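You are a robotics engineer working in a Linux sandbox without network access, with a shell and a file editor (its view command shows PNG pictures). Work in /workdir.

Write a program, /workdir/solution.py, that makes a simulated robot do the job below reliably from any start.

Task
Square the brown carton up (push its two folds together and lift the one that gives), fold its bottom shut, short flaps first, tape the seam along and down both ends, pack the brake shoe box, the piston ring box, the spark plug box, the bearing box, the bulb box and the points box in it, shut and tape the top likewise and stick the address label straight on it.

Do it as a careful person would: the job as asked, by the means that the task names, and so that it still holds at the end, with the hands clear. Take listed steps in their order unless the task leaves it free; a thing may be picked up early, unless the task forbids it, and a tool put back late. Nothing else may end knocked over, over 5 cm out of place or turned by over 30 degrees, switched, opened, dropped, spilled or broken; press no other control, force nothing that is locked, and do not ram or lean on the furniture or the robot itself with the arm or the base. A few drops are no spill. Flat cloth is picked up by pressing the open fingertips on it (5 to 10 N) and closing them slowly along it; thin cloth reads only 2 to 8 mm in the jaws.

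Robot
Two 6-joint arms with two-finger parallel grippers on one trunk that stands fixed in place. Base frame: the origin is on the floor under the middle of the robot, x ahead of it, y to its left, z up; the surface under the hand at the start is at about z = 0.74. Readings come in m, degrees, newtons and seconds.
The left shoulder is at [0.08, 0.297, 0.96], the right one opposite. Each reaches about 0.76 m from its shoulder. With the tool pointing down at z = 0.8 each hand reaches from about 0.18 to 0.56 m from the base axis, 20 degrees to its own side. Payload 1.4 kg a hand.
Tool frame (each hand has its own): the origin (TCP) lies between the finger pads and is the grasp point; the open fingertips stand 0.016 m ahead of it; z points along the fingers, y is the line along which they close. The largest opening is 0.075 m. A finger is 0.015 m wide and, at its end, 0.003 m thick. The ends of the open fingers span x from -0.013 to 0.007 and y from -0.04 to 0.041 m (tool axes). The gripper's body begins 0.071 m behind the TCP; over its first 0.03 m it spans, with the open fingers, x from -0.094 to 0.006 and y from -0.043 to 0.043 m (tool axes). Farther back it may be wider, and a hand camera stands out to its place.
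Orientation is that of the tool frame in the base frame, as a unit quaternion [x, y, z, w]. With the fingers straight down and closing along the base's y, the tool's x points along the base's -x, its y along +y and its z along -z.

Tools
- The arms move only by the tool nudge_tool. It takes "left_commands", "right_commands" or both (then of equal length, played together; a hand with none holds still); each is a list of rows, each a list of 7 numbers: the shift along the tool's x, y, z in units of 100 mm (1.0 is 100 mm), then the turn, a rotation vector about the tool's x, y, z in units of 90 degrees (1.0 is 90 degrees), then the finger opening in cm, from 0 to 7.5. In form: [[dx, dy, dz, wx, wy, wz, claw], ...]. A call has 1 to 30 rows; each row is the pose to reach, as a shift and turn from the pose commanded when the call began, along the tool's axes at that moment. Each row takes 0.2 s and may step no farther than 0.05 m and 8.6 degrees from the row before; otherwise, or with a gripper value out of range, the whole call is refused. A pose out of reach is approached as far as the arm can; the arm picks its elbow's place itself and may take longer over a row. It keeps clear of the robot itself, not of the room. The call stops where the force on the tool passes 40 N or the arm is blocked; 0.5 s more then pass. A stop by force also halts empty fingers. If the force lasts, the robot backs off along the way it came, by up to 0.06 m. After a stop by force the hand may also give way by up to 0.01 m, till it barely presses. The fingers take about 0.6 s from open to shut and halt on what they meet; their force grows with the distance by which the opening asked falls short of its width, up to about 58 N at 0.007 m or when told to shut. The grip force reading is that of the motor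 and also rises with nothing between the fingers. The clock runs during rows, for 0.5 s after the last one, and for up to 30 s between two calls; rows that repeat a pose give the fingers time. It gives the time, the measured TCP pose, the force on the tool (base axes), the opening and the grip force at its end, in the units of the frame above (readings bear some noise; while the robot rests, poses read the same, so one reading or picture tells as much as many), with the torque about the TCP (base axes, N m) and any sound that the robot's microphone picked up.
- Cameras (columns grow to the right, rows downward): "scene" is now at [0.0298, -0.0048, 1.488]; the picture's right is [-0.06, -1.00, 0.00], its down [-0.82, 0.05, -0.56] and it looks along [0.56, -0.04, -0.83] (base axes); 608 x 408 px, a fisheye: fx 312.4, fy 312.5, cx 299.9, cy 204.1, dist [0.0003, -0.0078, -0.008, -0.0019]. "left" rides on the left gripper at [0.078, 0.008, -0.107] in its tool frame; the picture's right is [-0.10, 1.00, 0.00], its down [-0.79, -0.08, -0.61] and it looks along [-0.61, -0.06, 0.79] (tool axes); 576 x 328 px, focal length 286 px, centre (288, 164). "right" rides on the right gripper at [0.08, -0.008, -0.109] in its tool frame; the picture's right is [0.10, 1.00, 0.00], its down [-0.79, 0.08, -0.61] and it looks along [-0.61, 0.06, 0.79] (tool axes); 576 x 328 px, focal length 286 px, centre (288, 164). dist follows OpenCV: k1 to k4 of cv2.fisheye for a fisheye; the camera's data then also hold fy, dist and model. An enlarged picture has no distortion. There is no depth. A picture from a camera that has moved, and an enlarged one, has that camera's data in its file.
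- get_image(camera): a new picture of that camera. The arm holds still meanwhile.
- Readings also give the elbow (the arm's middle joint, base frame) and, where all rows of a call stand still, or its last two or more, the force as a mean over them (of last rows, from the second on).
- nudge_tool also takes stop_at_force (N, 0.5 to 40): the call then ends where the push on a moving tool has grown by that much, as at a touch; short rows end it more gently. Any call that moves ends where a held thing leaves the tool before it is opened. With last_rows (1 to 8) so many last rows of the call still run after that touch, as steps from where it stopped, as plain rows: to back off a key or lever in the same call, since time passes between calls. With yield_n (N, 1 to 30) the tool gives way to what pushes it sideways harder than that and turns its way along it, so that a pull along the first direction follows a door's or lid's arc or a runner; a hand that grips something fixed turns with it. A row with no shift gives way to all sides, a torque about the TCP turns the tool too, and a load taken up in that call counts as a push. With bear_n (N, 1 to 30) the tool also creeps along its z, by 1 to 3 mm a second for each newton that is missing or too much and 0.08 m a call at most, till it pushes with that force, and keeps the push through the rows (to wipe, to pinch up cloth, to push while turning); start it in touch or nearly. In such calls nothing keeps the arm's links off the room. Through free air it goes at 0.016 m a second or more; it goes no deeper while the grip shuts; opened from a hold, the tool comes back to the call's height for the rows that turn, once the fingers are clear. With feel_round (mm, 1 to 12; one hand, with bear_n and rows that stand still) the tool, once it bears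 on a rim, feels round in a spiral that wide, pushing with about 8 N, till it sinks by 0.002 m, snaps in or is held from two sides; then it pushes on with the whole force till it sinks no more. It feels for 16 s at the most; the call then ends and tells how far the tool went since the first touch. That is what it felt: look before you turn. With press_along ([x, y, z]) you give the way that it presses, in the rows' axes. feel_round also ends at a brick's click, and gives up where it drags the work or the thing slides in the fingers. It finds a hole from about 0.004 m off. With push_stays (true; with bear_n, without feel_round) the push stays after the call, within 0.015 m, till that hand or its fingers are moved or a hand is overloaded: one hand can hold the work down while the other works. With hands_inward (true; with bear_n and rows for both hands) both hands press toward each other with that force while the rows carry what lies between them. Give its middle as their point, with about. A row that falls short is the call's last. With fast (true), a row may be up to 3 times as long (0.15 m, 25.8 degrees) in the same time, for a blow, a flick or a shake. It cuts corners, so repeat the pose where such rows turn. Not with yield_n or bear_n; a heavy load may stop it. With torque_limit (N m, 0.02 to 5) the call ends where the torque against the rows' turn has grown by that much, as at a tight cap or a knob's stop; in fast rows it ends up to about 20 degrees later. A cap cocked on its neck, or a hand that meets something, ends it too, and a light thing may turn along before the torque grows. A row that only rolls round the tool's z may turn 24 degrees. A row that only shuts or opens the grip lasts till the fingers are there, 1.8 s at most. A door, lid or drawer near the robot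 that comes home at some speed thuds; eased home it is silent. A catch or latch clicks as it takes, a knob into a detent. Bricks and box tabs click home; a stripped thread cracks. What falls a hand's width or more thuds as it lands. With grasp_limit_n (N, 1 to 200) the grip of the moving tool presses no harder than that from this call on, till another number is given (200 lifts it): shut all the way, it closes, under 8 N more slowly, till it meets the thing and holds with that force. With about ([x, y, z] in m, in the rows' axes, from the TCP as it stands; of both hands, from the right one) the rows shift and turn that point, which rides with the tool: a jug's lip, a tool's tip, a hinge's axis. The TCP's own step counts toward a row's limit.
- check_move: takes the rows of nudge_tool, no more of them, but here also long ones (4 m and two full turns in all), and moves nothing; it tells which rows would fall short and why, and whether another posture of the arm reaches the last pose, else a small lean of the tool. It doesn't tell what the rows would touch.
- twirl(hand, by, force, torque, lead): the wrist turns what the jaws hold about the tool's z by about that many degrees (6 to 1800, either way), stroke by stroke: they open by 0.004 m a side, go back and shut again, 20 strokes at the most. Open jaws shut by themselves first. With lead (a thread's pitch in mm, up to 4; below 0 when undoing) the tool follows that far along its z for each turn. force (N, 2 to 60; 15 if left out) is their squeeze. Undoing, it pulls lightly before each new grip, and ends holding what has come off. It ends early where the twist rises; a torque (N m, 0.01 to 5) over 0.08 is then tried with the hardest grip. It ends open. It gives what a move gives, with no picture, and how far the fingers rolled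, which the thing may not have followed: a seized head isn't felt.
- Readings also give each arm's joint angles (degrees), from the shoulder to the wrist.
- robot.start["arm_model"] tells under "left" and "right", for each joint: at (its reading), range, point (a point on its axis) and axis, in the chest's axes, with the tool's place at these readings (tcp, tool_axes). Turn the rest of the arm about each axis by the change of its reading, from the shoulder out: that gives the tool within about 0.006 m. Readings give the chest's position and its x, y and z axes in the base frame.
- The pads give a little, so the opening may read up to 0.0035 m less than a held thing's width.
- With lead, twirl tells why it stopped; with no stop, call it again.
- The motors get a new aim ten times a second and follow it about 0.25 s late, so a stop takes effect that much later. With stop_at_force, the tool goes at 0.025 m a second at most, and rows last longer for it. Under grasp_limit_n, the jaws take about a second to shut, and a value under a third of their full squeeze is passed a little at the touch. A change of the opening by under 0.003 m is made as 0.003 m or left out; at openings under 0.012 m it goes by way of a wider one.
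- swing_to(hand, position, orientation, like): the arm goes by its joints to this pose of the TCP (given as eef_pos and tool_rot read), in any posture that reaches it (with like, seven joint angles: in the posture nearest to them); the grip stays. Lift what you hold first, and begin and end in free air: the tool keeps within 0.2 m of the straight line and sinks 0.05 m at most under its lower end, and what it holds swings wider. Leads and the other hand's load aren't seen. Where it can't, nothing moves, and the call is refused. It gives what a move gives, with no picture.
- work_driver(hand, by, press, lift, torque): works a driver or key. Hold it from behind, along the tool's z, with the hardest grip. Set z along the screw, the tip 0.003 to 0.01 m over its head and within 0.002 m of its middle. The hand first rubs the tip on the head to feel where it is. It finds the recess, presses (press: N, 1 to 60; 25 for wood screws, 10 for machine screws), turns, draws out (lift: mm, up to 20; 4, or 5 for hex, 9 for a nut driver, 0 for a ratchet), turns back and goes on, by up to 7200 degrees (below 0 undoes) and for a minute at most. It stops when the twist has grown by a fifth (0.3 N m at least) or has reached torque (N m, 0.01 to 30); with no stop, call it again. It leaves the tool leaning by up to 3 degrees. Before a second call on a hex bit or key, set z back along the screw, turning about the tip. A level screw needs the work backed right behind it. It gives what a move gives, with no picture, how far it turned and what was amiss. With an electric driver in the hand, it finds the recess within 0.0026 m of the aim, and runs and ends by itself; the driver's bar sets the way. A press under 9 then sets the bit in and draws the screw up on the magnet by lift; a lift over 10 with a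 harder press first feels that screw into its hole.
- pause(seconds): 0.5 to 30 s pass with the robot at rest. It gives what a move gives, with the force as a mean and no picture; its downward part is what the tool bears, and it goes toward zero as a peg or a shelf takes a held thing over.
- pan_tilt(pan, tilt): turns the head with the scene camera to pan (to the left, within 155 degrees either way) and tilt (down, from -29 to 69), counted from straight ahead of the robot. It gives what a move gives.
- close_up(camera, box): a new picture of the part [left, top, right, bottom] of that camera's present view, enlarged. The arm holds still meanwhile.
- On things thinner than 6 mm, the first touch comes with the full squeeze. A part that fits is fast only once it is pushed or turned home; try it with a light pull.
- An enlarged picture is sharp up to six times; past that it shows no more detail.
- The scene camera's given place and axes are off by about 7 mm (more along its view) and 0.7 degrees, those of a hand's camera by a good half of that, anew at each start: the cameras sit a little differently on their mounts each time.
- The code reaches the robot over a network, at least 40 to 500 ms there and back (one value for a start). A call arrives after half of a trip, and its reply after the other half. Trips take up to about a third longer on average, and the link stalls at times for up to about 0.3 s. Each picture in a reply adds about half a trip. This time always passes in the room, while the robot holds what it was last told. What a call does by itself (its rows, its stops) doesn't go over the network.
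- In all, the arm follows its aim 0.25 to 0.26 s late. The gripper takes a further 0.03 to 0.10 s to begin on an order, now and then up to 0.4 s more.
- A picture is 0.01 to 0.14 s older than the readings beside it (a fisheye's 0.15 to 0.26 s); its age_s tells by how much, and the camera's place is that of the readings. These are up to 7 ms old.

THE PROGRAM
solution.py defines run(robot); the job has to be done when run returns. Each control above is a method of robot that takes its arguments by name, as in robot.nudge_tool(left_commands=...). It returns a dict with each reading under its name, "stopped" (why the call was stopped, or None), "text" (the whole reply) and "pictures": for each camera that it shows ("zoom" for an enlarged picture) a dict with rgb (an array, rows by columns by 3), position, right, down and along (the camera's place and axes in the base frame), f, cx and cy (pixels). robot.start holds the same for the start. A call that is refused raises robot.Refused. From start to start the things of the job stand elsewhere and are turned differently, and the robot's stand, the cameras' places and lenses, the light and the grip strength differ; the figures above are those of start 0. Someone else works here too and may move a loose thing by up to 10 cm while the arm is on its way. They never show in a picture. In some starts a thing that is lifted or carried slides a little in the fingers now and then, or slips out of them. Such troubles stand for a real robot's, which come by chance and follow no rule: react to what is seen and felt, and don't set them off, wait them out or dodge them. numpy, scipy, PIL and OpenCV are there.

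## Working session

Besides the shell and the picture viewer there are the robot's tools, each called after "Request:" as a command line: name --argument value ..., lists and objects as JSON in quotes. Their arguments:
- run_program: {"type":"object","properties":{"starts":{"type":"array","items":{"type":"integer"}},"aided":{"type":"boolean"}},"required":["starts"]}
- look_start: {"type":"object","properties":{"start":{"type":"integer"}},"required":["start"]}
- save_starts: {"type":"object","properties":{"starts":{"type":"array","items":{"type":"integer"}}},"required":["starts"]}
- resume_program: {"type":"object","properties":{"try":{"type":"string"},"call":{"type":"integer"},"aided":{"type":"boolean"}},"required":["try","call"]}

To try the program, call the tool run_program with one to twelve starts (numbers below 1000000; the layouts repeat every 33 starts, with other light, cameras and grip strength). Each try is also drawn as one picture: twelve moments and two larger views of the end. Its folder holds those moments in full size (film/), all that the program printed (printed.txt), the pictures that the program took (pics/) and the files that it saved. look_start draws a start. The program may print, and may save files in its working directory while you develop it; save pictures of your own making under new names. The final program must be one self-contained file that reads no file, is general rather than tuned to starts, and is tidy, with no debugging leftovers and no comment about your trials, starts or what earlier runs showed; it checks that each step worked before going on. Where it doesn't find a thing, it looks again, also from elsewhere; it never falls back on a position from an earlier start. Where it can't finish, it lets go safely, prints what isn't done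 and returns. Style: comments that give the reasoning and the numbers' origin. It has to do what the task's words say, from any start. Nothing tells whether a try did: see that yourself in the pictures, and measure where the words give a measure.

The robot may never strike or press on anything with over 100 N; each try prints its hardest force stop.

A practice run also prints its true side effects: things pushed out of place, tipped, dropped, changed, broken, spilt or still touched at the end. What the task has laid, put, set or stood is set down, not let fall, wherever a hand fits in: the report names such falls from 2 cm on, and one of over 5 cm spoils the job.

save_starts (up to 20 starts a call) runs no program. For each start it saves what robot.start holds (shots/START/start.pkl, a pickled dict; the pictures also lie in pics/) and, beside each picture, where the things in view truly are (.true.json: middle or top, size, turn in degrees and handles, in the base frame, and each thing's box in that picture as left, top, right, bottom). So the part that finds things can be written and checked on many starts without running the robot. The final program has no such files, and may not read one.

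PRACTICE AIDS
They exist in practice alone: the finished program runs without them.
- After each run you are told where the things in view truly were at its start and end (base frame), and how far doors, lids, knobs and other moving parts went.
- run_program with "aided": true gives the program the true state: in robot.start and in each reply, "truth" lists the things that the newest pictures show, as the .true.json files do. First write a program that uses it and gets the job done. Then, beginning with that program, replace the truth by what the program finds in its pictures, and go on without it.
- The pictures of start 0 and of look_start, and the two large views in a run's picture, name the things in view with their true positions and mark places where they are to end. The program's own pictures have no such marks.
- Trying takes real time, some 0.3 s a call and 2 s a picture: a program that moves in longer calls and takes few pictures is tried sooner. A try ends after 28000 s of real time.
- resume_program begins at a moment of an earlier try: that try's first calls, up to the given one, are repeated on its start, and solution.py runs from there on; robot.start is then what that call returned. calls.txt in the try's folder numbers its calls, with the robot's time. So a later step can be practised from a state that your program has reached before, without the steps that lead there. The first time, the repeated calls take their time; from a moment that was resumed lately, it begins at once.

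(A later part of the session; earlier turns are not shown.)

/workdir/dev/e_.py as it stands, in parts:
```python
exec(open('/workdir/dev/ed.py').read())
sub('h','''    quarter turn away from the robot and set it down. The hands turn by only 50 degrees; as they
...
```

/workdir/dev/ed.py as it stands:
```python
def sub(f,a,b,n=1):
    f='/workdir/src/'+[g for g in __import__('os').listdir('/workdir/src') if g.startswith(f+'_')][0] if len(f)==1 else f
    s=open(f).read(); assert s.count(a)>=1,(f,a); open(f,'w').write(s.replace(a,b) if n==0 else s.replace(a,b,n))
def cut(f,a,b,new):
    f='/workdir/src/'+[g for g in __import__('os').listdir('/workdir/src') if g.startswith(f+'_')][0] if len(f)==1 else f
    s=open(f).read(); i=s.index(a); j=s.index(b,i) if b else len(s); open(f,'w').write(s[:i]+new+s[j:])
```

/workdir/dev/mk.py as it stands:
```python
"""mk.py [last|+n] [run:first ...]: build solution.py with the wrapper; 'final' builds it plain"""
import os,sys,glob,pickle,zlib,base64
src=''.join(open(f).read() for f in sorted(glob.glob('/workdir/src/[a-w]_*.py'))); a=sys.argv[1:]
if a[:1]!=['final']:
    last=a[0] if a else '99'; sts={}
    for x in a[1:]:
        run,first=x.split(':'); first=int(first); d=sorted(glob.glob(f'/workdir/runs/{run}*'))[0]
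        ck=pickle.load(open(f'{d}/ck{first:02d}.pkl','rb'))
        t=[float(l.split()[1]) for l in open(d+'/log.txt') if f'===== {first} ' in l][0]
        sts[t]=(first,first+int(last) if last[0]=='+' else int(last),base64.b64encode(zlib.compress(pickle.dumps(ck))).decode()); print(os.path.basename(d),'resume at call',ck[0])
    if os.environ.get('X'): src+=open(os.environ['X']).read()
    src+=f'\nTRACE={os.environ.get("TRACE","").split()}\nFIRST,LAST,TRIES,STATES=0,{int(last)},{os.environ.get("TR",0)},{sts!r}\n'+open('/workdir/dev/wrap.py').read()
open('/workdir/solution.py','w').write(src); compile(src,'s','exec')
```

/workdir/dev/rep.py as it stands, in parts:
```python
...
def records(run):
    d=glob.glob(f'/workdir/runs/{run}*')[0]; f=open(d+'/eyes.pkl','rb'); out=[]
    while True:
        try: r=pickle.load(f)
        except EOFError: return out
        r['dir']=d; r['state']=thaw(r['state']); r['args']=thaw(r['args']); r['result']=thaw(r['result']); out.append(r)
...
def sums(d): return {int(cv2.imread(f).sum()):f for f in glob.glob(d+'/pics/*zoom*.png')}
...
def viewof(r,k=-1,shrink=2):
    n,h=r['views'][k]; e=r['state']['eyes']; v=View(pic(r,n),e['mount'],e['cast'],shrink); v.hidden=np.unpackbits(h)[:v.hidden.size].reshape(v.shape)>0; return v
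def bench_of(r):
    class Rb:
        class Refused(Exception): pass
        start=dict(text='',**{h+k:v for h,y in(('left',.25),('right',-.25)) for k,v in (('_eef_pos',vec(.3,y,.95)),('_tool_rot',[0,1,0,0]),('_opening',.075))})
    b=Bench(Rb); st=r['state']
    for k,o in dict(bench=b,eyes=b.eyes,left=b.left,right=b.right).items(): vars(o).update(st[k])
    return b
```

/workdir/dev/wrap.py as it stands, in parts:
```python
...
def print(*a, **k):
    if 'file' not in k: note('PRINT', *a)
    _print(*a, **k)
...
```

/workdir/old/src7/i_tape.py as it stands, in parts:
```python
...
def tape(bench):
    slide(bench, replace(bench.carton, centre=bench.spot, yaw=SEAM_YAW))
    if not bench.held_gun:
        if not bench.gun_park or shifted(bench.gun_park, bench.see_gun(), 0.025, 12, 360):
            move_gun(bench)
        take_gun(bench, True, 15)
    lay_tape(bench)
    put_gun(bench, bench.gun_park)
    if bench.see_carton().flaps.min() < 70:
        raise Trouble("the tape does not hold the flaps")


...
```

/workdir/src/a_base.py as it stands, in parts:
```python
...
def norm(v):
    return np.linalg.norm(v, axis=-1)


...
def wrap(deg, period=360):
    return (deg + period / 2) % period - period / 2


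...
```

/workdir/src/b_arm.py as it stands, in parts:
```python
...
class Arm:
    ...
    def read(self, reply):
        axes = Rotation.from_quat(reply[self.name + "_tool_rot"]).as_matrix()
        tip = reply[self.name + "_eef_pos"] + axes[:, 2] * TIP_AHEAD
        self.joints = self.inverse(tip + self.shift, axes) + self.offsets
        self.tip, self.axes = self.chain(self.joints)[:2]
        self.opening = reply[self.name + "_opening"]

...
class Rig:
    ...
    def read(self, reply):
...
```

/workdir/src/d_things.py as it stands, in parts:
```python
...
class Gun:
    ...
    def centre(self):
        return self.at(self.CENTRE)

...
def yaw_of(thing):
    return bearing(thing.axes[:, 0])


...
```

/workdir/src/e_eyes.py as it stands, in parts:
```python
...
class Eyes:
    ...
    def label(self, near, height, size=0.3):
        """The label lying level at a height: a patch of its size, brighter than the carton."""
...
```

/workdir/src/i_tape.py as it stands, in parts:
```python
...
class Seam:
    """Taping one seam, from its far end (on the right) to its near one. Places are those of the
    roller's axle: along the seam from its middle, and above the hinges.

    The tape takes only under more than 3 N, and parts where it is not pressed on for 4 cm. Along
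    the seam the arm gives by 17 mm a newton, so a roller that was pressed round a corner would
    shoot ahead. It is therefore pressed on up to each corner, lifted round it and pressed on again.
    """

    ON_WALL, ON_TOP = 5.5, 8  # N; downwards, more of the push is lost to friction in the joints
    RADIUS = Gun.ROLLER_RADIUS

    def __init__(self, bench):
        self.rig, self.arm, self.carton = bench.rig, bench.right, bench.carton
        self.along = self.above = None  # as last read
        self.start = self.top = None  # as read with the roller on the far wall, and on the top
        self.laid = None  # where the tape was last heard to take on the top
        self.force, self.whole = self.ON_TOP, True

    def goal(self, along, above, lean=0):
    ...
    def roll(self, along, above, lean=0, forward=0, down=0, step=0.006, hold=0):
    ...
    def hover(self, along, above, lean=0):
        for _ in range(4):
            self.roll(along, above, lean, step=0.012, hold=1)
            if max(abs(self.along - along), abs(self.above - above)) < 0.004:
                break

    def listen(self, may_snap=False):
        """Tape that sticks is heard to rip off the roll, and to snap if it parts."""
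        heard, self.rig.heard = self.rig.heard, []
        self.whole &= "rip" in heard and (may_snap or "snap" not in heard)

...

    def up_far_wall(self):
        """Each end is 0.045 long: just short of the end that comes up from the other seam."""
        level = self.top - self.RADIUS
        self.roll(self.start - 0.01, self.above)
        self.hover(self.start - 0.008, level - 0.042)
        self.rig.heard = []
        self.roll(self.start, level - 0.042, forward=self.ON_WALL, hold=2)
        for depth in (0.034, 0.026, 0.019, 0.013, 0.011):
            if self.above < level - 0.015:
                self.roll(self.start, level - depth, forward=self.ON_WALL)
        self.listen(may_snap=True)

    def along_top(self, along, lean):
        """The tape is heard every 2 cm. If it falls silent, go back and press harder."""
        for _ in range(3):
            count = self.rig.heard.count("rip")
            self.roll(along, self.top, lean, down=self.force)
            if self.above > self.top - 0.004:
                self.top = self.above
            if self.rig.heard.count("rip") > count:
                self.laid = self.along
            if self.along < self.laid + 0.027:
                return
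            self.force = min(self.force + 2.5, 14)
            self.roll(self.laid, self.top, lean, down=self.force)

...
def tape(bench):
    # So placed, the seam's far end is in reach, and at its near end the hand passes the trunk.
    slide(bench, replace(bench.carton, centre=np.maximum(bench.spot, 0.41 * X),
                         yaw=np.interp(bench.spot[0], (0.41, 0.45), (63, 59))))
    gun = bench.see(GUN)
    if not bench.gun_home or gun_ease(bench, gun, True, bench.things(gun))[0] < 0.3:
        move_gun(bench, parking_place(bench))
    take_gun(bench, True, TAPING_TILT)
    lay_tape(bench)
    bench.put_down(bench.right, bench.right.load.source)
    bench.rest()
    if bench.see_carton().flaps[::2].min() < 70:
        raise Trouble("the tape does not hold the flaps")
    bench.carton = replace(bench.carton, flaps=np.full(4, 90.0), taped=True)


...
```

```bash
cd /workdir/dev; cat > s_.py <<'E'
exec(open('rep.py').read())
import os
for d in sorted(os.listdir('/workdir/runs')):
    if not os.path.exists(f'/workdir/runs/{d}/eyes.pkl') or d<'099' or d>'118': continue
    try: rs=records(d)
    except Exception as e: continue
    o=[]
    for r in rs:
        if r['name']=='label' and 'address label' in r['truth']:
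            b=bench_of(r); b.eyes.view=lambda *a,**k: viewof(r,-1)
            try: l=b.eyes.label(*r['args'])
            except Exception as e: o.append('?'); continue
            t=r['truth']['address label']
            o.append('None' if l is None else f"{norm(l.centre[:2]-t['centre'][:2])*1000:.0f}/{wrap(yaw_of(l)-t['yaw']-90,180):.0f}")
    if o: print(d[:3],d[9:],*o,end=' | ')
    sums.cache_clear()
E
timeout 570 python s_.py; echo; grep -a "PRINT\|=====" ../runs/117_start37/log.txt | cut -c1-100 | tail -22;  grep -a " err " ../runs/117_start37/log.txt | awk '$1>58' | sed -E 's/ +/ /g' | cut -c1-90 | awk 'NR%6==0' | head -20
```

```text
099 35 33/-1 1/-1 | 099 37 15/0 30/2 | 099 38 4/-0 18/1 | 099 40 11/-0 6/-0 | 099 43 8/0 6/-0 | 099 45 19/-1 12/0 | 099 47 13/-1 4/-1 None 5/-1 None None None None None None None None None None None | 099 50 16/-0 23/0 | 106 34 23/1 2/1 None 3/1 366/-11 1/-0 1/0 | 106 36 7/-0 13/-1 | 106 37 17/0 26/1 | 106 39 13/-0 5/-0 None 5/-1 None 1/-0 2/-0 | 106 47 13/-1 5/-1 None 5/-1 None 1/0 1/-1 | 106 48 3/-1 3/-1 3/-1 3/-1 | 106 52 9/-0 9/-0 9/-0 10/0 | 112 33 25/-0 6/0 None 6/-0 6/-0 5/0 None 5/0 6/0 6/0 None 6/0 6/0 5/-0 None 5/-0 5/-0 6/0 | 112 36 7/0 13/-1 None 13/-1 13/-1 None 1/-0 2/-0 | 112 37 17/0 24/1 | 112 41 8/-1 8/-1 8/-1 8/-1 | 112 42 13/1 12/0 | 112 47 13/-1 6/-1 None 5/-1 5/-1 None 5/-0 5/-1 None 5/-1 5/-1 None 5/-1 5/-1 | 112 52 9/-0 6/0 | 117 33 25/-0 4/-0 None 4/-0 4/-0 None 5/0 4/-1 | 117 37 17/-0 3/0 None 3/0 3/0 None 3/-1 2/-0 | 117 41 8/-1 3/0 | 117 42 13/-0 1/-0 None None None None None None None None None None None None None None None None None None None | 117 44 7/-0 1/0 None None None None None None None None None None None None None None None None | 117 47 13/-1 4/-0 | 117 48 2/-0 2/-0 None 3/-0 3/-0 None 1/0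 1/-0 1/-0 1/0 1/-0 1/-0 1/0 | 117 52 9/-0 4/1 | 
251  449.3 PRINT the carton is not square; trying again
255  454.1 ===== 2 squaring the carton real 365
283  525.9 ===== 3 standing it on its top real 430
303  566.5 ===== 4 folding the short bottom flaps real 466
328  604.4 ===== 5 folding the long bottom flaps real 496
369  690.2 ===== 6 taping the bottom real 566
469  873.4 PRINT the tape has not been laid in one piece; trying again
481  899.5 ===== 6 taping the bottom real 802
570 1060.4 ===== 7 laying the carton down real 1009
603 1130.7 ===== 8 standing it upright real 1072
618 1158.4 ===== 9 packing the boxes real 1097
645 1211.9 PRINT the bulb box is not in the hand; trying again
717 1337.8 PRINT the brake shoe box is not in the hand; trying again
734 1364.2 PRINT the brake shoe box is not in the hand; trying again
853 1568.7 ===== 10 folding the short top flaps real 1429
893 1644.2 ===== 11 folding the long top flaps real 1501
941 1758.0 ===== 12 taping the top real 1617
1024 1912.7 PRINT the tape has not been laid in one piece; trying again
1034 1934.9 ===== 12 taping the top real 1868
1117 2088.2 ===== 13 sticking on the label real 2129
1178 2215.6 ===== 14 putting the tape gun back real 2279
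1200 2254.6 PRINT Done.
 66 94.8 bearing box [0.686 0.347 0.751] y85 err [-2. 1. 0.] 1
 88 133.1 spark plug box [0.576 0.334 0.753] y83 err [-2. 0. 0.] 0
133 214.2 piston ring box [0.413 0.325 0.749] y73 err [-2. -0. 0.] 0
399 752.0 gun [ 0.423 -0.241 0.769] y-48 err [-0. -5. 0.] 1
640 1200.0 bulb box [0.418 0.505 0.759] y-20 err [-2. 2. 0.] 0
694 1298.0 brake shoe box [0.723 0.494 0.758] y-82 err [-2. 1. 0.] 0
725 1348.5 brake shoe box [0.775 0.481 0.758] y55 err [-2. 1. 0.] 0
763 1412.1 brake shoe box [0.431 0.376 0.758] y13 err [-3. 0. 0.] -1
808 1488.8 bearing box [0.417 0.374 0.751] y-76 err [-2. 0. 0.] 0
955 1790.0 gun [ 0.408 -0.259 0.769] y-53 err [-0. -5. 0.] 0
1165 2188.1 label [0.458 0.001 0.847] y25 err [-2. -2. 2.] -1
```

```bash
cd /workdir; cat src/g_boxes.py; grep -a "TRUE\|calib" runs/117_start37/log.txt | head -5 | cut -c1-200; dev/m 117_start37 636 668;  dev/m 117_start37 694 748
```

```text
# ------------------------------------------------------------------------------------------ boxes

@dataclass
class Berth:
    """A box's place in the carton and how it is held for it.

    The hand fits into the carton only upright and in its near half, and its camera stops it 4 cm
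    above the floor. So a box is taken by its near end with the fingers tilted forwards: with the
    hand upright again, its far end reaches down to the floor.
    """

    along: float  # where along the carton
    lean: float  # of the hand towards the nearer end wall, to keep its body off it
    floor: float  # the height of what it is put on, above the carton's floor
    tilt: float  # of the fingers when they take it
    height: float  # of the fingertips above its underside
    inset: float  # of the fingertips from its near end


# The low boxes go to the ends and the stack to the middle, which leaves the short flaps room to be
# bent in past level.
BERTHS = {
    "spark plug box": Berth(-0.077, -18, 0, 20, 0.013, 0.022),
    "points box": Berth(0.075, 18, 0, 20, 0.011, 0.018),
    "brake shoe box": Berth(-0.032, 0, 0, 10, 0.019, 0.026),
    "bulb box": Berth(0.026, 0, 0, 10, 0.021, 0.02),
    "bearing box": Berth(0, 0, 0.038, 0, 0.009, 0.02),
    "piston ring box": Berth(0, 0, 0.06, 0, 0.007, 0.02),
}
BOX_GRIP = 20  # N: holds the heaviest box by its end, and dents none


@dataclass
class Grasp:
    """A way to take a box across its y, or with arrays for fields, many ways."""

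    box: Block
    tilt: float  # of the fingers, towards the box's x
    inset: float
    height: float
    lean: float = 0.0  # the jaws may be out of level and askew; shutting, they bring the box round
    skew: float = 0.0

    @property
    def jaws(self):
        return min(WIDE, 2 * self.box.half[1] + 0.024)

    def pose(self):
        box, inset, height = self.box, np.array(self.inset)[..., None], np.array(self.height)[..., None]
        return (box.centre + (inset - box.half[0]) * box.axes[..., 0] + (height - box.half[2]) * Z,
                box.axes @ rot(Z, self.skew) @ rot(X, self.lean) @ rot(Y, -self.tilt) @ DOWN)

    def ease(self, bench, arm, things):
        return bench.ease_from_above(arm, *self.pose(), things, self.jaws)

    def pick(self, index):
        return replace(self, **{key: value[index] for key, value in vars(self).items()
                                if isinstance(value, np.ndarray)})


def facings(box):
    """The box with its x along each way from which the jaws can span it."""
    turns = [Block(box.centre, box.axes @ rot(Z, 90 * k), box.half[[k % 2, 1 - k % 2, 2]])
             for k in range(4)]
    return [turn for turn in turns if 2 * turn.half[1] < WIDE - 0.015]


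def packing_grasp(bench, name, box, things):
    """The left hand's grasp for putting a box in its berth, or None if it lies awkwardly."""
    berth, found = BERTHS[name], [(0.6, None)]
    tilts = np.arange(-5.0, min(berth.tilt + 21, 31), 5)
    for facing in facings(box):
        if facing.half[0] >= facing.half[1] and facing.axes[0, 0] > -0.3:
            grasps = Grasp(facing, tilts, berth.inset, berth.height)
            ease = grasps.ease(bench, bench.left, things)
            merit = np.minimum(ease, 1.1) - 0.01 * abs(tilts - berth.tilt) * (ease > 0.9)
            found.append((merit.max(), grasps.pick(merit.argmax())))
    return max(found, key=lambda f: f[0])[1]


def carrying_grasps(bench, box, things):
    """The plainest grasp for each arm, facing and tilt, the best first."""
    found = []
    for arm, facing in product(bench.arms, facings(box)):
        half = facing.half
        # Tilted beyond 50 degrees for reach, the hand has to stay high, or its camera would touch.
        tilt, depth = np.c_[grid(range(-10, 51, 4), half[2:]),
                            grid(range(52, 59, 2), {half[2], 0.009, 0.0065})]
        k, inset, lean, skew = grid(range(len(tilt)), (0.009, 0.014, 0.022, min(half[0], 0.04)),
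                                    (-16, -7, 0, 7, 16), (-20, -10, 0, 10, 20))
        tilt, depth = tilt[k.astype(int)], depth[k.astype(int)]
        grasps = Grasp(facing, tilt, inset, 0, lean, skew)
        rise = grasps.jaws / 2 * abs(sin(lean))
        grasps.height = np.maximum(0.005 + 0.007 * abs(sin(tilt)) + rise, 2 * half[2] - depth)
        # How far below the box's top, and beyond its near end, the worse placed finger is.
        depth = 2 * half[2] - grasps.height - rise
        overlap = inset - half[1] * abs(sin(skew) / cos(skew))
        ease = grasps.ease(bench, arm, things)
        usable = (ease > 0.3) & (depth > 0.006) & (overlap > 0.008)
        merit = (np.minimum(ease, 1.2) - 0.006 * abs(tilt) - 0.02 * abs(lean) - 0.02 * abs(skew)
                 + np.minimum(overlap / half[0], 0.7) + np.minimum(depth / 0.01, 1)
                 - 0.2 * (half[0] < half[1]))
        for low in range(-10, 59, 12):
            if (group := np.flatnonzero(usable & (tilt >= low) & (tilt < low + 12))).size:
                best = group[merit[group].argmax()]
                found.append((merit[best], arm, grasps.pick(best)))
    return sorted(found, key=lambda f: -f[0])


def take_box(bench, arm, name, grasp):
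    rig, box, goal = bench.rig, grasp.box, Goal(*grasp.pose(), grasp.jaws)
    bench.descend(arm, name, goal)
    if grasp.inset < 0.015:  # so little of it between the pads may not bear it: draw it nearer first
        rig.grip([arm], BOX_GRIP)
        goal, start, along = arm.aim, arm.tip, box.axes[:, 0]
        rig.move({arm: goal.moved(-0.017 * along)}, step=0.005, hold=1)
        box = replace(box, centre=box.centre + along * ((arm.tip - start) @ along))
        rig.release([arm], grasp.jaws)
        rig.move({arm: replace(goal, jaws=None)}, step=0.005, hold=1)
    axes = (rot(Y, -grasp.tilt) @ DOWN).T
    centre = axes @ ((box.centre - arm.tip) @ box.axes * (1, 0, 1))  # the jaws centre it
    bench.lift(arm, Load(name, Block(centre, axes, box.half), box, 2 * box.half[1]), BOX_GRIP)


def free_places(bench, box, things, spacing):
    """A stack of places at which a box and the fingers beside it keep a spacing from all else."""
    edge, cell = bench.eyes.edge, 0.005
    xs, ys = np.arange(edge - 0.1, 0.85, cell), np.arange(-0.25, 0.8, cell)
    cells = grid(xs, ys, [TABLE + 0.004], [0]).T.reshape(len(xs), len(ys), 4)
    room = np.min([thing.gap(cells) for thing in things] + [cells[..., 0] - edge + spacing], 0)
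    x, y, yaw = grid(np.arange(edge + 0.04, 0.68, 0.015), np.arange(-0.1, 0.64, 0.015),
                     range(-105, 106, 15))
    centres, axes = np.c_[x, y, x * 0 + TABLE + box.half[2]], rot(Z, yaw)
    footprint = grid(np.linspace(-1, 1, 7), np.linspace(-1, 1, 5), [0]) * (box.half + 0.014 * Y)[:, None]
    covered = (centres[..., None] + axes @ footprint)[:, :2] - vec(xs[0], ys[0])[:, None]
    free = room[tuple(np.rint(covered / cell).astype(int).swapaxes(0, 1))].min(1) > spacing
    return Block(centres[free], axes[free], box.half)


def awkwardness(bench, place, zone):
    """How bad a place, or each of a stack, is for a box that the left hand is to pack: in metres
    from the best one, which is straight ahead of the left arm with the box pointing at it."""
    askew = bearing(place.axes[..., 0]) - bearing(place.centre - bench.left.base)
    askew = wrap(askew + 90 * (place.half[0] < place.half[1]), 90 if np.ptp(place.half[:2]) == 0 else 180)
    return (norm(place.centre[..., :2] - (0.42, 0.38)) + 0.001 * abs(askew)
            + 0.5 * intrudes(place, zone))


def intrudes(place, zone):
    points = grid(np.linspace(-1, 1, 5), (-1, 0, 1), [0]).T * place.half
    points = place.centre[..., None, :] + points @ np.swapaxes(place.axes, -1, -2)
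    spheres = np.concatenate([points, 0 * points[..., :1]], -1)
    return np.any([part.gap(spheres).min(-1) < 0 for part in zone], 0)


def carry_box(bench, name, zone, spacing):
    """Carry a box out of the zone to where it can be taken for packing, or else part of the way.
    False if no arm can make it lie better than it does."""
    box = bench.items[name]
    things = bench.things(box)
    later = bench.things(box, bench.carton) + packing_place(bench).blocks()

    def cost(place):
        return awkwardness(bench, place, zone) + 0.3 * (not packing_grasp(bench, name, place, later))

    bar, plan = cost(box) - 0.04, None
    grasps = carrying_grasps(bench, box, things)
    for merit, arm, grasp in grasps[:8]:
        handicap = 0.3 * (grasps[0][0] - merit)
        places = free_places(bench, grasp.box, things, spacing)
        rough = awkwardness(bench, places, zone) + handicap
        reached = slack(arm.inverse(*replace(grasp, box=places, lean=0, skew=0).pose())) > 8
        reached &= (norm(places.centre - box.centre) > 0.02) | (
            abs(wrap(bearing(places.axes[..., 0]) - yaw_of(grasp.box))) > 14)  # worth the while
        order = [k for k in np.argsort(rough) if reached[k] and rough[k] < bar][:900]
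        places = Block(places.centre[order], places.axes[order], places.half)
        ease = replace(grasp, box=places, lean=0, skew=0).ease(bench, arm, things)
        for k in np.flatnonzero(ease > min(0.7, grasp.height / 0.02))[:40]:
            place = Block(places.centre[k], places.axes[k], places.half)
            if rough[order[k]] < bar and (full := cost(place) + handicap) < bar:
                bar, plan = full, (arm, grasp, place)
    if plan:
        arm, grasp, place = plan
        take_box(bench, arm, name, grasp)
        bench.put_down(arm, place)
        if place.half[0] < place.half[1]:
            bench.items[name] = lying(place.centre, yaw_of(place) + 90, box.half)
    return bool(plan)


def turn_box(bench, name):
    """Push one end of a far box that lies crosswise, so that its other end swings towards the arm.
    Pushed at an end, a bar turns about the point 0.21 of its length past its middle."""
    box = bench.items[name]
    things, half = bench.things(box), box.half
    tilt, roll = grid(range(10, 71, 5), range(-90, 91, 30))
    found = [(0.5, None, None)]
    for arm in bench.arms:
        out = bearing(box.centre - arm.base)
        askew = wrap(out - yaw_of(box), 180)
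        if abs(askew) < 30 or half[0] < 0.03 or norm((box.centre - arm.base)[:2]) < 0.48:
            continue
        sense, pivot = np.sign(askew), box.centre - 0.42 * half[0] * heading(out - askew)
        yaws = out - np.linspace(askew, 15 * sense, 6)
        stages = [lying(pivot + 0.42 * half[0] * heading(yaw), yaw, half) for yaw in yaws]
        tips = [stage.centre + stage.axes @ vec(half[0] - 0.01, -sense * (half[1] + gap), 0.013 - half[2])
                for stage, gap in zip(stages[:1] + stages + stages[-1:], (0.02, *[0.002] * 6, 0.015))]
        axes = tilted(out, tilt, roll)
        ease = np.minimum(bench.ease_from_above(arm, tips[0], axes, things + [box], 0),
                          bench.ease_from_above(arm, tips[-2], axes, things, 0))
        merit = np.minimum(ease, 1.2) - 0.003 * tilt - 0.001 * abs(roll)
        if min(part.gap(stages[-1].points()).min() for part in bench.fixtures) > 0:
            found.append((merit.max(), arm, [Goal(tip, axes[merit.argmax()], 0) for tip in tips], stages))
    _, arm, path, *stages = max(found, key=lambda f: f[0])
    if arm:
        bench.descend(arm, name, path[0])
        bench.rig.move({arm: path[1:]}, step=0.006)
        bench.items[name] = stages[0][-1]
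        bench.rig.move({arm: path[-1].moved(0.07 * Z)})
    return bool(arm)


def shift_box(bench, name, zone, depth=2):
    """Make one move towards a better place for a box; False if there is none. If the hands can't
    get at it, first move one of those that lie before it."""
    box = bench.see(name)
    if (any(carry_box(bench, name, zone, spacing) for spacing in (0.019, 0.01))
            or turn_box(bench, name)):
        bench.rest()
        return bool(bench.see(name))
    out = bearing(box.centre - bench.left.base)
    lane = lying(box.centre - 0.07 * heading(out), out, vec(0.15, 0.085, 0.05))
    others = sorted((other for other in bench.boxes()
                     if depth and other != name and intrudes(bench.items[other], [lane])),
                    key=lambda other: norm(bench.items[other].centre - lane.centre))
    return any(shift_box(bench, other, zone + [lane], depth - 1) for other in others)


def packing_place(bench):
    """Where the carton stands for packing: near and a little to the left, for the left hand."""
    return Carton(vec(max(0.39, bench.eyes.edge + 0.075), max(0.08, bench.spot[1]), 0), 0, inverted=False)


def squaring_place(bench):
    """Where the flat carton is squared: the right hand needs room between it and the gun."""
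    return Tube(vec(bench.spot[0] + 0.025, max(0.02, beside_gun(bench) + 0.34), 0), 0, 0)


def make_room(bench):
    """Clear the boxes from where the carton will be squared and turned, and from behind there."""
    x, y = squaring_place(bench).centre[:2]
    left = packing_place(bench).centre[1] + 0.11
    zone = [lying((0.5, left - 0.4), 0, vec(0.4, 0.4, 0.05)),
            lying((x - 0.01, max(y + 0.19, left + 0.04) - 0.4), 0, vec(0.16, 0.4, 0.05)),
            lying((x + 0.045, y + 0.15), 0, vec(0.06, 0.1, 0.05))]  # the left hand lies low here
    # Boxes are put down 5 mm clear of the zone, so that one put a little short may stay.
    wider = [replace(part, half=part.half + 0.005) for part in zone]
    moves = dict.fromkeys(BOXES, 3)  # at worst the carton will push a box aside
    while amiss := [name for name in BOXES if moves[name] and intrudes(bench.items[name], zone)]:
        name = min(amiss, key=lambda name: norm(bench.items[name].centre - bench.left.base))
        moves[name] = moves[name] - 1 if bench.attempt(shift_box, name, wider) else 0


def pack_box(bench, name, grasp):
    rig, arm, berth, carton = bench.rig, bench.left, BERTHS[name], bench.carton
    take_box(bench, arm, name, grasp)
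    held = arm.load.thing
    axes = carton.axes @ rot(X, berth.lean) @ rot(Y, 3) @ DOWN
    # The box ends 10 mm from the near wall, and the hand's body as far from the far one.
    hangs = -(held.corners() @ axes[2]).min()
    height = max(TABLE + 2 * CARD + berth.floor + hangs, 0.785 + 0.0003 * abs(berth.lean))
    inside = Goal(carton.at(-0.038, berth.along, 0) * FLAT + height * Z, axes)
    clear = carton.top + FLAP + 0.015 + hangs

    def at(z):
        return inside.moved(axes[:, 2] * (z - height) / axes[2, 2])

    bench.approach({arm: at(clear)})
    bench.check_hold(arm)
    for z in np.linspace(clear, height, 4)[1:]:
        rig.move({arm: at(z)}, step=0.012, turn=4, hold=1)
        arm.correct([X, Y] if z < height + 0.01 else np.eye(3))
    bench.let_go(arm, arm.load.width + 0.007)
    rig.move({arm: at(clear)}, step=0.015)
    bench.rest(arm)


def pack_next(bench):
    """Pack a box that lies handy, or else make one lie so. The stack comes last."""
    slide(bench, packing_place(bench))
    lowest = min(BERTHS[name].floor for name in bench.boxes())
    names = sorted((name for name in bench.boxes() if BERTHS[name].floor == lowest),
                   key=lambda name: norm(bench.items[name].centre - bench.left.base))

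    def grasp(name):
        return packing_grasp(bench, name, bench.items[name], bench.things(bench.items[name]))

    name = next(filter(grasp, names), names[0])
    bench.see(name)
    if grasp(name):
        pack_box(bench, name, grasp(name))
    else:
        carton = bench.carton.blocks()[0]  # the carton hides what lies close behind it
        zone = [Block(carton.centre + 0.08 * X, carton.axes, carton.half + (0.1, 0.03, 0))]
        if not any(shift_box(bench, name, zone) for name in names):
            raise Trouble(f"the {name} can't be got at")


def pack(bench):
    for _ in range(4 * len(BOXES)):
        if not bench.boxes():
            return
        bench.attempt(pack_next)
    raise Trouble("the boxes don't come to hand")


 17    5.5 > calibrate
1200 2254.6 TRUE address label [0.459, 0.002, 0.845] -64.0 0
1200 2254.6 TRUE bearing box [0.471, -0.003, 0.794] 31.0 2
1200 2254.6 TRUE brake shoe box [0.485, 0.035, 0.764] 119.0 6
1200 2254.6 TRUE brown carton [0.413, 0.097, 0.792] 28.0 90
637 carton Carton [.425 .077 -1. 2.812 -1.25 0. 0. 0.] T[.58 .08 .792] y-1 t90
638 bulb box [.418 .505 .759] y-20 err [-2. 2. 0.] 0
638 > pack_box bulb box
638 > take_box bulb box
640 bulb box [.418 .505 .759] y-20 err [-2. 2. 0.] 0
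641 l [.405 .511 .807] e[2 2 6] o64.2 
642 l [.404 .51 .802] e[0 1 1] o64.2 
643 l [.404 .511 .762] e[0 1 1] o64.2 
644 l [.403 .509 .759] e[0 0 -2] 
645 l [.403 .509 .759] e[0 0 -2] o63.9 
645 PRINT the bulb box is not in the hand; trying again
646 l [.403 .51 .76] e[0 0 0] o63.9 r [.504 -.297 1.127] e[0 1 0] 
647 l [.396 .507 .791] e[-3 -3 -8] o63.9 
651 carton Carton [.425 .077 -1. 2.812 -1.25 0. 0. 0.] T[.58 .08 .792] y-1 t90
654 bulb box [.409 .594 .759] y-19 err [-3. 1. 0.] -0
654 > pack_box bulb box
654 > take_box bulb box
656 bulb box [.409 .595 .759] y-19 err [-3. 2. 0.] 0
657 l [.397 .602 .809] e[3 2 8] o63.9 
658 l [.394 .599 .801] e[-1 0 0] o63.9 
659 l [.395 .601 .763] e[1 1 2] o63.9 
660 l [.394 .599 .758] e[-1 0 -3] o38.9 
661 l [.389 .594 .819] e[-6 -5 -17] o38.9 
663 carton Carton [.425 .077 -1. 3.188 -1.25 0. 0. 0.] T[.58 .08 .792] y-1 t90
664 l [.394 .104 .906] e[0 1 0] o38.9 
665 l [.392 .102 .85] e[2 -1 5] o38.9 
666 l [.388 .103 .787] e[1 0 2] o38.9 
667 l [.388 .103 .787] e[1 0 2] o46.9 
668 l [.394 .103 .954] e[-3 0 -12] o46.9 
694 brake shoe box [.723 .494 .758] y-82 err [-2. 1. 0.] 0
694 > carry_box brake shoe box
694 > carry_box brake shoe box
694 > turn_box brake shoe box
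696 brake shoe box [.723 .494 .758] y-82 err [-2. 1. 0.] 0
697 l [.669 .531 .796] e[-2 -1 3] 
698 l [.67 .531 .794] e[-1 -1 1] 
699 l [.67 .532 .753] e[0 0 0] 
700 l [.767 .544 .752] e[4 2 -1] 
701 l [.766 .543 .814] e[3 1 -9] 
703 brake shoe box [.772 .479 .758] y61 err [-2. 1. 0.] 0
704 carton Carton [.425 .077 -1. 2.812 -1.25 0. 0. 0.] T[.58 .08 .792] y-1 t90
705 brake shoe box [.773 .48 .758] y61 err [-1. 2. 0.] 0
705 > shift_box brake shoe box
706 brake shoe box [.773 .48 .758] y61 err [-1. 2. 0.] 0
706 > carry_box brake shoe box
706 > take_box brake shoe box
708 brake shoe box [.773 .48 .758] y61 err [-1. 2. 0.] 0
709 l [.76 .453 .813] e[3 2 15] 
710 l [.752 .452 .786] e[-5 1 -12] 
711 l [.76 .452 .807] e[3 1 9] 
712 l [.753 .45 .787] e[-4 0 -11] 
713 l [.758 .451 .804] e[1 0 6] 
714 l [.759 .45 .764] e[2 -1 6] 
715 l [.758 .45 .757] e[1 0 -1] 
716 l [.757 .451 .76] e[0 1 2] o56.8 
717 l [.757 .451 .76] e[0 0 2] 
717 PRINT the brake shoe box is not in the hand; trying again
718 l [.756 .451 .76] e[0 1 0] r [.503 -.297 1.128] e[0 1 0] 
719 l [.74 .443 .78] e[-3 3 -10] 
720 l [.727 .432 .81] e[-2 2 -11] 
724 carton Carton [.425 .077 -1. 3. -1.25 0. 0. 0.] T[.58 .08 .792] y-1 t90
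725 brake shoe box [.775 .481 .758] y55 err [-2. 1. 0.] 0
725 > shift_box brake shoe box
726 brake shoe box [.775 .481 .758] y55 err [-2. 1. 0.] 0
726 > carry_box brake shoe box
726 > take_box brake shoe box
728 brake shoe box [.776 .481 .758] y55 err [-1. 1. 0.] 0
729 l [.758 .457 .814] e[2 3 16] 
730 l [.755 .455 0.8] e[-1 1 2] 
731 l [.755 .454 .798] e[-1 0 0] 
732 l [.756 .454 .757] e[0 0 -1] 
733 l [.76 .453 .759] e[3 -1 1] o57.5 
734 l [.76 .454 .759] e[4 0 1] 
734 PRINT the brake shoe box is not in the hand; trying again
735 l [.76 .455 .759] e[0 1 0] r [.503 -.298 1.129] e[0 1 0] 
736 l [.742 .449 .78] e[-3 4 -10] 
737 l [.728 .439 .81] e[-3 3 -11] 
741 carton Carton [.425 .077 -1. 2.812 -1.25 0. 0. 0.] T[.58 .08 .792] y-1 t90
742 brake shoe box [.781 .483 .758] y49 err [-2. 2. 0.] -0
742 > shift_box brake shoe box
743 brake shoe box [.781 .482 .758] y49 err [-2. 1. 0.] -0
743 > carry_box brake shoe box
743 > take_box brake shoe box
745 brake shoe box [.781 .482 .758] y49 err [-2. 1. 0.] -0
746 l [.761 .461 .813] e[2 4 15] 
747 l [.758 .458 .796] e[-2 1 -2] 
748 l [.758 .456 .797] e[-1 0 -1] 
```

```bash
cd /workdir; cat dev/tp.py | head -40; python dev/tp.py 117_start37 | cut -c1-1500 | head -12
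```

```text
"""tp.py RUN [k ...]: roller track (along, above, across in mm) in each lay_tape"""
import sys,re,glob,numpy as np
d=sorted(glob.glob('/workdir/runs/'+sys.argv[1]+'*'))[0]; ks=[int(x) for x in sys.argv[2:]]
k=-1;on=False;out=[]
for l in open(d+'/log.txt'):
    if '=====' in l: step=int(l.split()[3])
    if '> lay_tape' in l: k+=1;on=True;c=None;out.append([]);top=0.74+.101+(.076 if step==6 else .002);snd='';go=0
    elif on and ('PRINT' in l or '=====' in l): on=False
    if not on: continue
    m=re.search(r'carton Carton \[([^\]]*)\]',l)
    if m and c is None:
        v=[float(x) for x in m[1].split()];c=np.array([v[0],v[1],top]);a=np.radians(v[2]);R=np.array([[np.cos(a),-np.sin(a),0],[np.sin(a),np.cos(a),0],[0,0,1]]); out[-1].append('n%s step%d y%.0f sk%.0f'%(l.split()[0],step,v[2],v[3]))
    if 'held gun' in l: out[-1].append('held'+re.sub(r'array|\'|[a-z(),.]| +(?= )','',l.split('held gun')[1].strip()))
    if 'heard' in l: snd=''.join(w[0].upper() for w in l.split('heard:')[1].replace(',',' ').split())
    m=re.search(r'ROLLER (\S+) m(\S+) .* f \[([^\]]*)\]',l)
    if m and go and out[-1][-1]!='L':
        f=np.array([float(x) for x in m[3].replace(',',' ').split()])@R
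        out[-1][-1]+='(%s m%s f%.0f,%.0f)'%(m[1],m[2],f[1],f[2])
    m=re.search(r' ([lr]) \[([^\]]*)\] e\[([^\]]*)\] r(\d+)( F\d+)?',l)
    if m and c is not None:
        p=(np.array([float(x) for x in m[2].split()])-c)@R*1e3; e=np.array([float(x) for x in m[3].split()])@R
        if m[1]=='l': go=1; out[-1].append('L') if out[-1][-1]!='L' else 0
        elif go: out[-1].append('%.0f,%.0f%s%s'%(p[1],p[2],('x%.0f'%p[0]) if abs(p[0])>4 else '',snd)); snd=''
for i,o in enumerate(out):
    if not ks or i in ks: print(i,' '.join(o))
0 n406 step6 y61 sk-3 heldT [ 25 -0 -16] [ 11 -14 -15] -1 -4 L -159,-16x4 -137,-39 -138,-25 -137,-16 -133,-10R -148,-9 -144,-69S -146,-63 -147,-55 -133,-61R -132,-56 -132,-43 -132,-28 -144,-22 -143,11 -138,-6 -144,18 -138,-7 -116,0 -116,-5SR -113,-5 -84,-4x4R -55,-4R -26,-4R -0,-3R L 21,-2R 34,0R 47,2R 64,4 73,6 76,8 78,8 83,8 90,8R 109,-20x-13 116,-14 115,-18 96,-13x-10 94,-34x7R 95,-43x6R 95,-49 100,-55 115,-59x-9 138,-49 160,-39 181,-32 200,-25S 223,-18 L 213,73x5
1 n494 step6 y61 sk-4 heldT [ 11 -0 -15] [ 9 -13 -14] -1 -1 L -156,-39 -145,-26 -146,-20 -145,-14 -144,-11 -141,-8 -157,-7 -151,-68 -151,-66 -157,-52 -156,-53 -141,-59R -141,-55 -141,-43x-5 -141,-27R -153,-17x4 -151,15 -148,3 -148,2 -149,10 -125,0 -125,1 -124,1 -125,7 -123,-4R -119,-3 -87,-3R -56,-3R -26,-2R 0,-2R L 18,0R 31,2 42,4R 56,6R 64,8 68,9R 70,9 75,9 94,-3 104,-10x6 101,-17 89,-14x-7R 87,-32x7R 87,-41x5R 87,-47 93,-52 107,-57x-9 131,-47 152,-39 172,-31 194,-22S 213,-17 L 212,72 -218,-119x-354 -218,-122x-356 -218,-145x-356 -218,-149x-357 -218,-151x-357 -52,-100x-262
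2 n962 step12 y59 sk3 heldT [ 11 -0 -17] [ 11 -15 -18] -3 1 L -158,-19 -139,-35 -140,-26 -138,-19 -134,-14 -146,-13 -151,-55 -149,-59 -149,-62 -134,-72 -134,-70 -134,-58 -134,-46 -133,-37 -133,-35 -142,-28 -143,2 -120,1 -120,-9R -118,-8 -87,-7R -52,-7R -26,-6R 1,-6R L 21,-4R 31,-2R 49,0R 61,2 70,5 73,7 75,7 82,7 86,7 103,-11x-8 113,-15x6 110,-19 109,-22 95,-19x-8 95,-35x6SR 95,-44x6R 96,-50 101,-54 114,-57x-7 136,-49x-5 159,-40 178,-33 200,-26S 222,-19 L 214,59
3 n1047 step12 y60 sk2 heldT [ 13 -0 -20] [ 11 -13 -19] -2 0 L -157,-18 -152,-35 -152,-25 -149,-17 -146,-15 -159,-14 -163,-57 -161,-62 -146,-71RSR -147,-70 -146,-59SR -146,-47 -147,-37R -156,-33 -157,-1 -130,1 -133,-10R -132,-9 -100,-8x6R -56,-8R -28,-7R 0,-7R L 21,-5R 29,-3R 41,-1 51,1R 57,4 63,5R 64,5 69,6 74,6 94,-24x-15 104,-16x5 102,-19 100,-23 83,-16x-9 82,-38x5R 82,-45x5R 82,-52SR 87,-56 101,-58x-8 123,-50x-5 145,-41 166,-33 187,-27S 207,-20 L 213,59 -226,-41x-383 -225,-47x-385 -223,-48x-385 -223,-71x-385 -223,-73x-385 -221,-78x-387 -62,-29x-282
```

```bash
cd /workdir; for r in 117_start33 117_start41 117_start42 117_start44 117_start48 117_start52 112_start36 112_start47; do python dev/tp.py $r | python -c "
import sys,re
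for l in sys.stdin:
    p=l.split(' L ')
    if len(p)<3: continue
    a=re.sub(r'x-?\d+','',p[1]).split()[-14:-5]; b=re.sub(r'x-?\d+','',p[2]).split()[-15:-6]
    print('$r'[-2:],' '.join(a),'|',' '.join(b))
"; done
```

```text
33 -131,-42R -131,-30R -142,-24 -142,10 -141,6 -119,-2 -119,-1 -118,-1 -116,-5R | 105,-3 112,-22 118,-15 116,-22 100,-13R 99,-34R 98,-44R 99,-50 104,-54
33 -131,-53R -131,-42 -131,-35R -131,-32 -139,-27 -139,0 -114,6 -114,4 -113,-7R | 90,5 109,-12 121,-16 116,-24 101,-16R 100,-37R 101,-46R 100,-52 105,-54
41 -120,-22 -121,-11R -127,-5 -129,33 -129,32 -126,20 -104,17 -104,19 -100,10R | 143,-13 139,-21 137,-21 134,-18 117,-10R 116,-29R 116,-39R 116,-47 123,-50
42 -123,-27 -123,-16R -131,-8 -132,24 -132,22 -128,12 -128,12 -105,12 -106,5R | 131,-10 127,-19 125,-20 111,-11R 106,-28R 106,-39R 106,-44 107,-48 114,-50
42 -124,-46 -124,-32R -124,-24R -124,-21 -130,-18 -131,12 -107,18 -106,15 -105,4R | 125,-23 138,-14 133,-20 131,-21 113,-11 112,-30R 112,-38 113,-48R 117,-55
44 -118,-12R -125,-5 -127,32 -126,29 -125,23 -103,13 -103,15 -103,17 -102,10R | 130,-23 142,-14 139,-20 137,-21 119,-11R 117,-32R 118,-42R 118,-48 123,-53
44 -117,-27 -117,-18R -117,-15 -123,-12 -126,20 -101,25 -100,23 -99,21 -98,10R | 139,-16 136,-19 133,-22 131,-20 120,-13R 119,-29R 120,-40R 119,-47 126,-49
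48 -123,-11 -133,0 -133,26 -132,24 -107,12R -107,12 -105,13 -106,20 -104,9 | 126,-15 138,-6 134,-18 132,-16 114,-6R 113,-24R 113,-35R 114,-42 120,-46
48 -124,-40R -124,-28 -124,-19R -124,-16 -130,-14 -132,19 -107,22 -106,19 -106,9R | 122,-6 134,-10 132,-12 129,-17 117,-8R 116,-27R 116,-38R 116,-43 121,-48
52 -119,-25 -119,-16R -125,-12 -131,28 -130,24 -124,10 -125,11 -105,17 -100,4R | 138,-17 133,-26 131,-28 130,-24 116,-16R 114,-34R 115,-45R 115,-52 122,-58
36 -119,-6R -127,5 -126,40 -126,36 -124,27 -103,20R -103,20 -102,24 -101,16 | 142,-13 141,-15 139,-10 126,-4R 126,-21R 126,-32 126,-38R 126,-40 132,-44
36 -120,-27R -120,-18 -120,-8R -120,-5 -128,-3 -128,26 -102,32 -103,30 -101,18R | 145,-11 144,-15 143,-13 129,-5R 129,-22R 129,-33 129,-38R 129,-42 134,-47
47 -130,0 -131,30 -130,27 -127,21 -103,11 -103,11 -103,11 -102,15 -100,7R | 147,-15 144,-23 141,-23 139,-20 117,-11 116,-31R 116,-43R 116,-48 123,-53
47 -122,-48 -122,-37R -122,-24 -122,-15R -129,-13 -128,20 -106,23 -105,22 -106,9R | 144,-14 141,-15 136,-20 136,-19 121,-9R 121,-30R 120,-39R 121,-45 126,-52
```

```bash
cd /workdir/dev; python - <<'E'
exec(open('/workdir/dev/ed.py').read())
sub('i','''    ON_WALL, ON_TOP = 5.5, 8  # N; downwards, more of the push is lost to friction in the joints
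''','')
sub('i','''        self.force, self.whole = self.ON_TOP, True
''','''        self.on_wall, self.on_top = 5.5, 8  # N; downwards, more is lost to friction in the joints
        self.whole = True
''')
cut('i','''    def up_far_wall(self):''','''    def along_top(''','''    def press_harder(self):
        self.on_wall, self.on_top = min(self.on_wall + 1.5, 8.5), min(self.on_top + 2, 14)

    def up_far_wall(self):
        """Each end is 0.045 long: just short of the end that comes up from the other seam. The
        tape is heard every 2 cm; where it falls silent, the roller goes back and presses harder."""
        level = self.top - self.RADIUS
        for _ in range(3):
            self.roll(self.start - 0.01, self.above)
            self.hover(self.start - 0.008, level - 0.042)
            self.roll(self.start, level - 0.042, forward=self.on_wall, hold=2)
            self.rig.heard = []
            for depth in (0.034, 0.026, 0.019, 0.013, 0.011):
                if self.above < level - 0.015:
                    self.roll(self.start, level - depth, forward=self.on_wall)
            if "rip" in self.rig.heard:
                break
            self.press_harder()
        self.listen(may_snap=True)

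''')
sub('i','''        """The tape is heard every 2 cm. If it falls silent, go back and press harder."""
''','')
sub('i','''            self.force = min(self.force + 2.5, 14)
''','''            self.press_harder()
''')
s=open('/workdir/src/i_tape.py').read().replace('self.force','self.on_top').replace('self.ON_WALL','self.on_wall')
s=s.replace('''centre=np.maximum(bench.spot, 0.41 * X),
                         yaw=''','''centre=bench.spot,
                         yaw=''')
open('/workdir/src/i_tape.py','w').write(s)
E
grep -n "def along_top" -A14 ../src/i_tape.py; Q=1 timeout 200 python dry.py 4 2>&1 | tail -3; python mk.py 99
```

```text
149:    def along_top(self, along, lean):
150-        for _ in range(3):
151-            count = self.rig.heard.count("rip")
152-            self.roll(along, self.top, lean, down=self.on_top)
153-            if self.above > self.top - 0.004:
154-                self.top = self.above
155-            if self.rig.heard.count("rip") > count:
156-                self.laid = self.along
157-            if self.along < self.laid + 0.027:
158-                return
159-            self.press_harder()
160-            self.roll(self.laid, self.top, lean, down=self.on_top)
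161-
162-    def to_middle(self):
163-        self.roll(self.start - 0.003, self.above)
   taping the top  {'arms': 0.008} >0.47,-0.26
   sticking on the label  {'rfeeder': -0.036}
   putting the tape gun back  {} >0.60,-0.19
```

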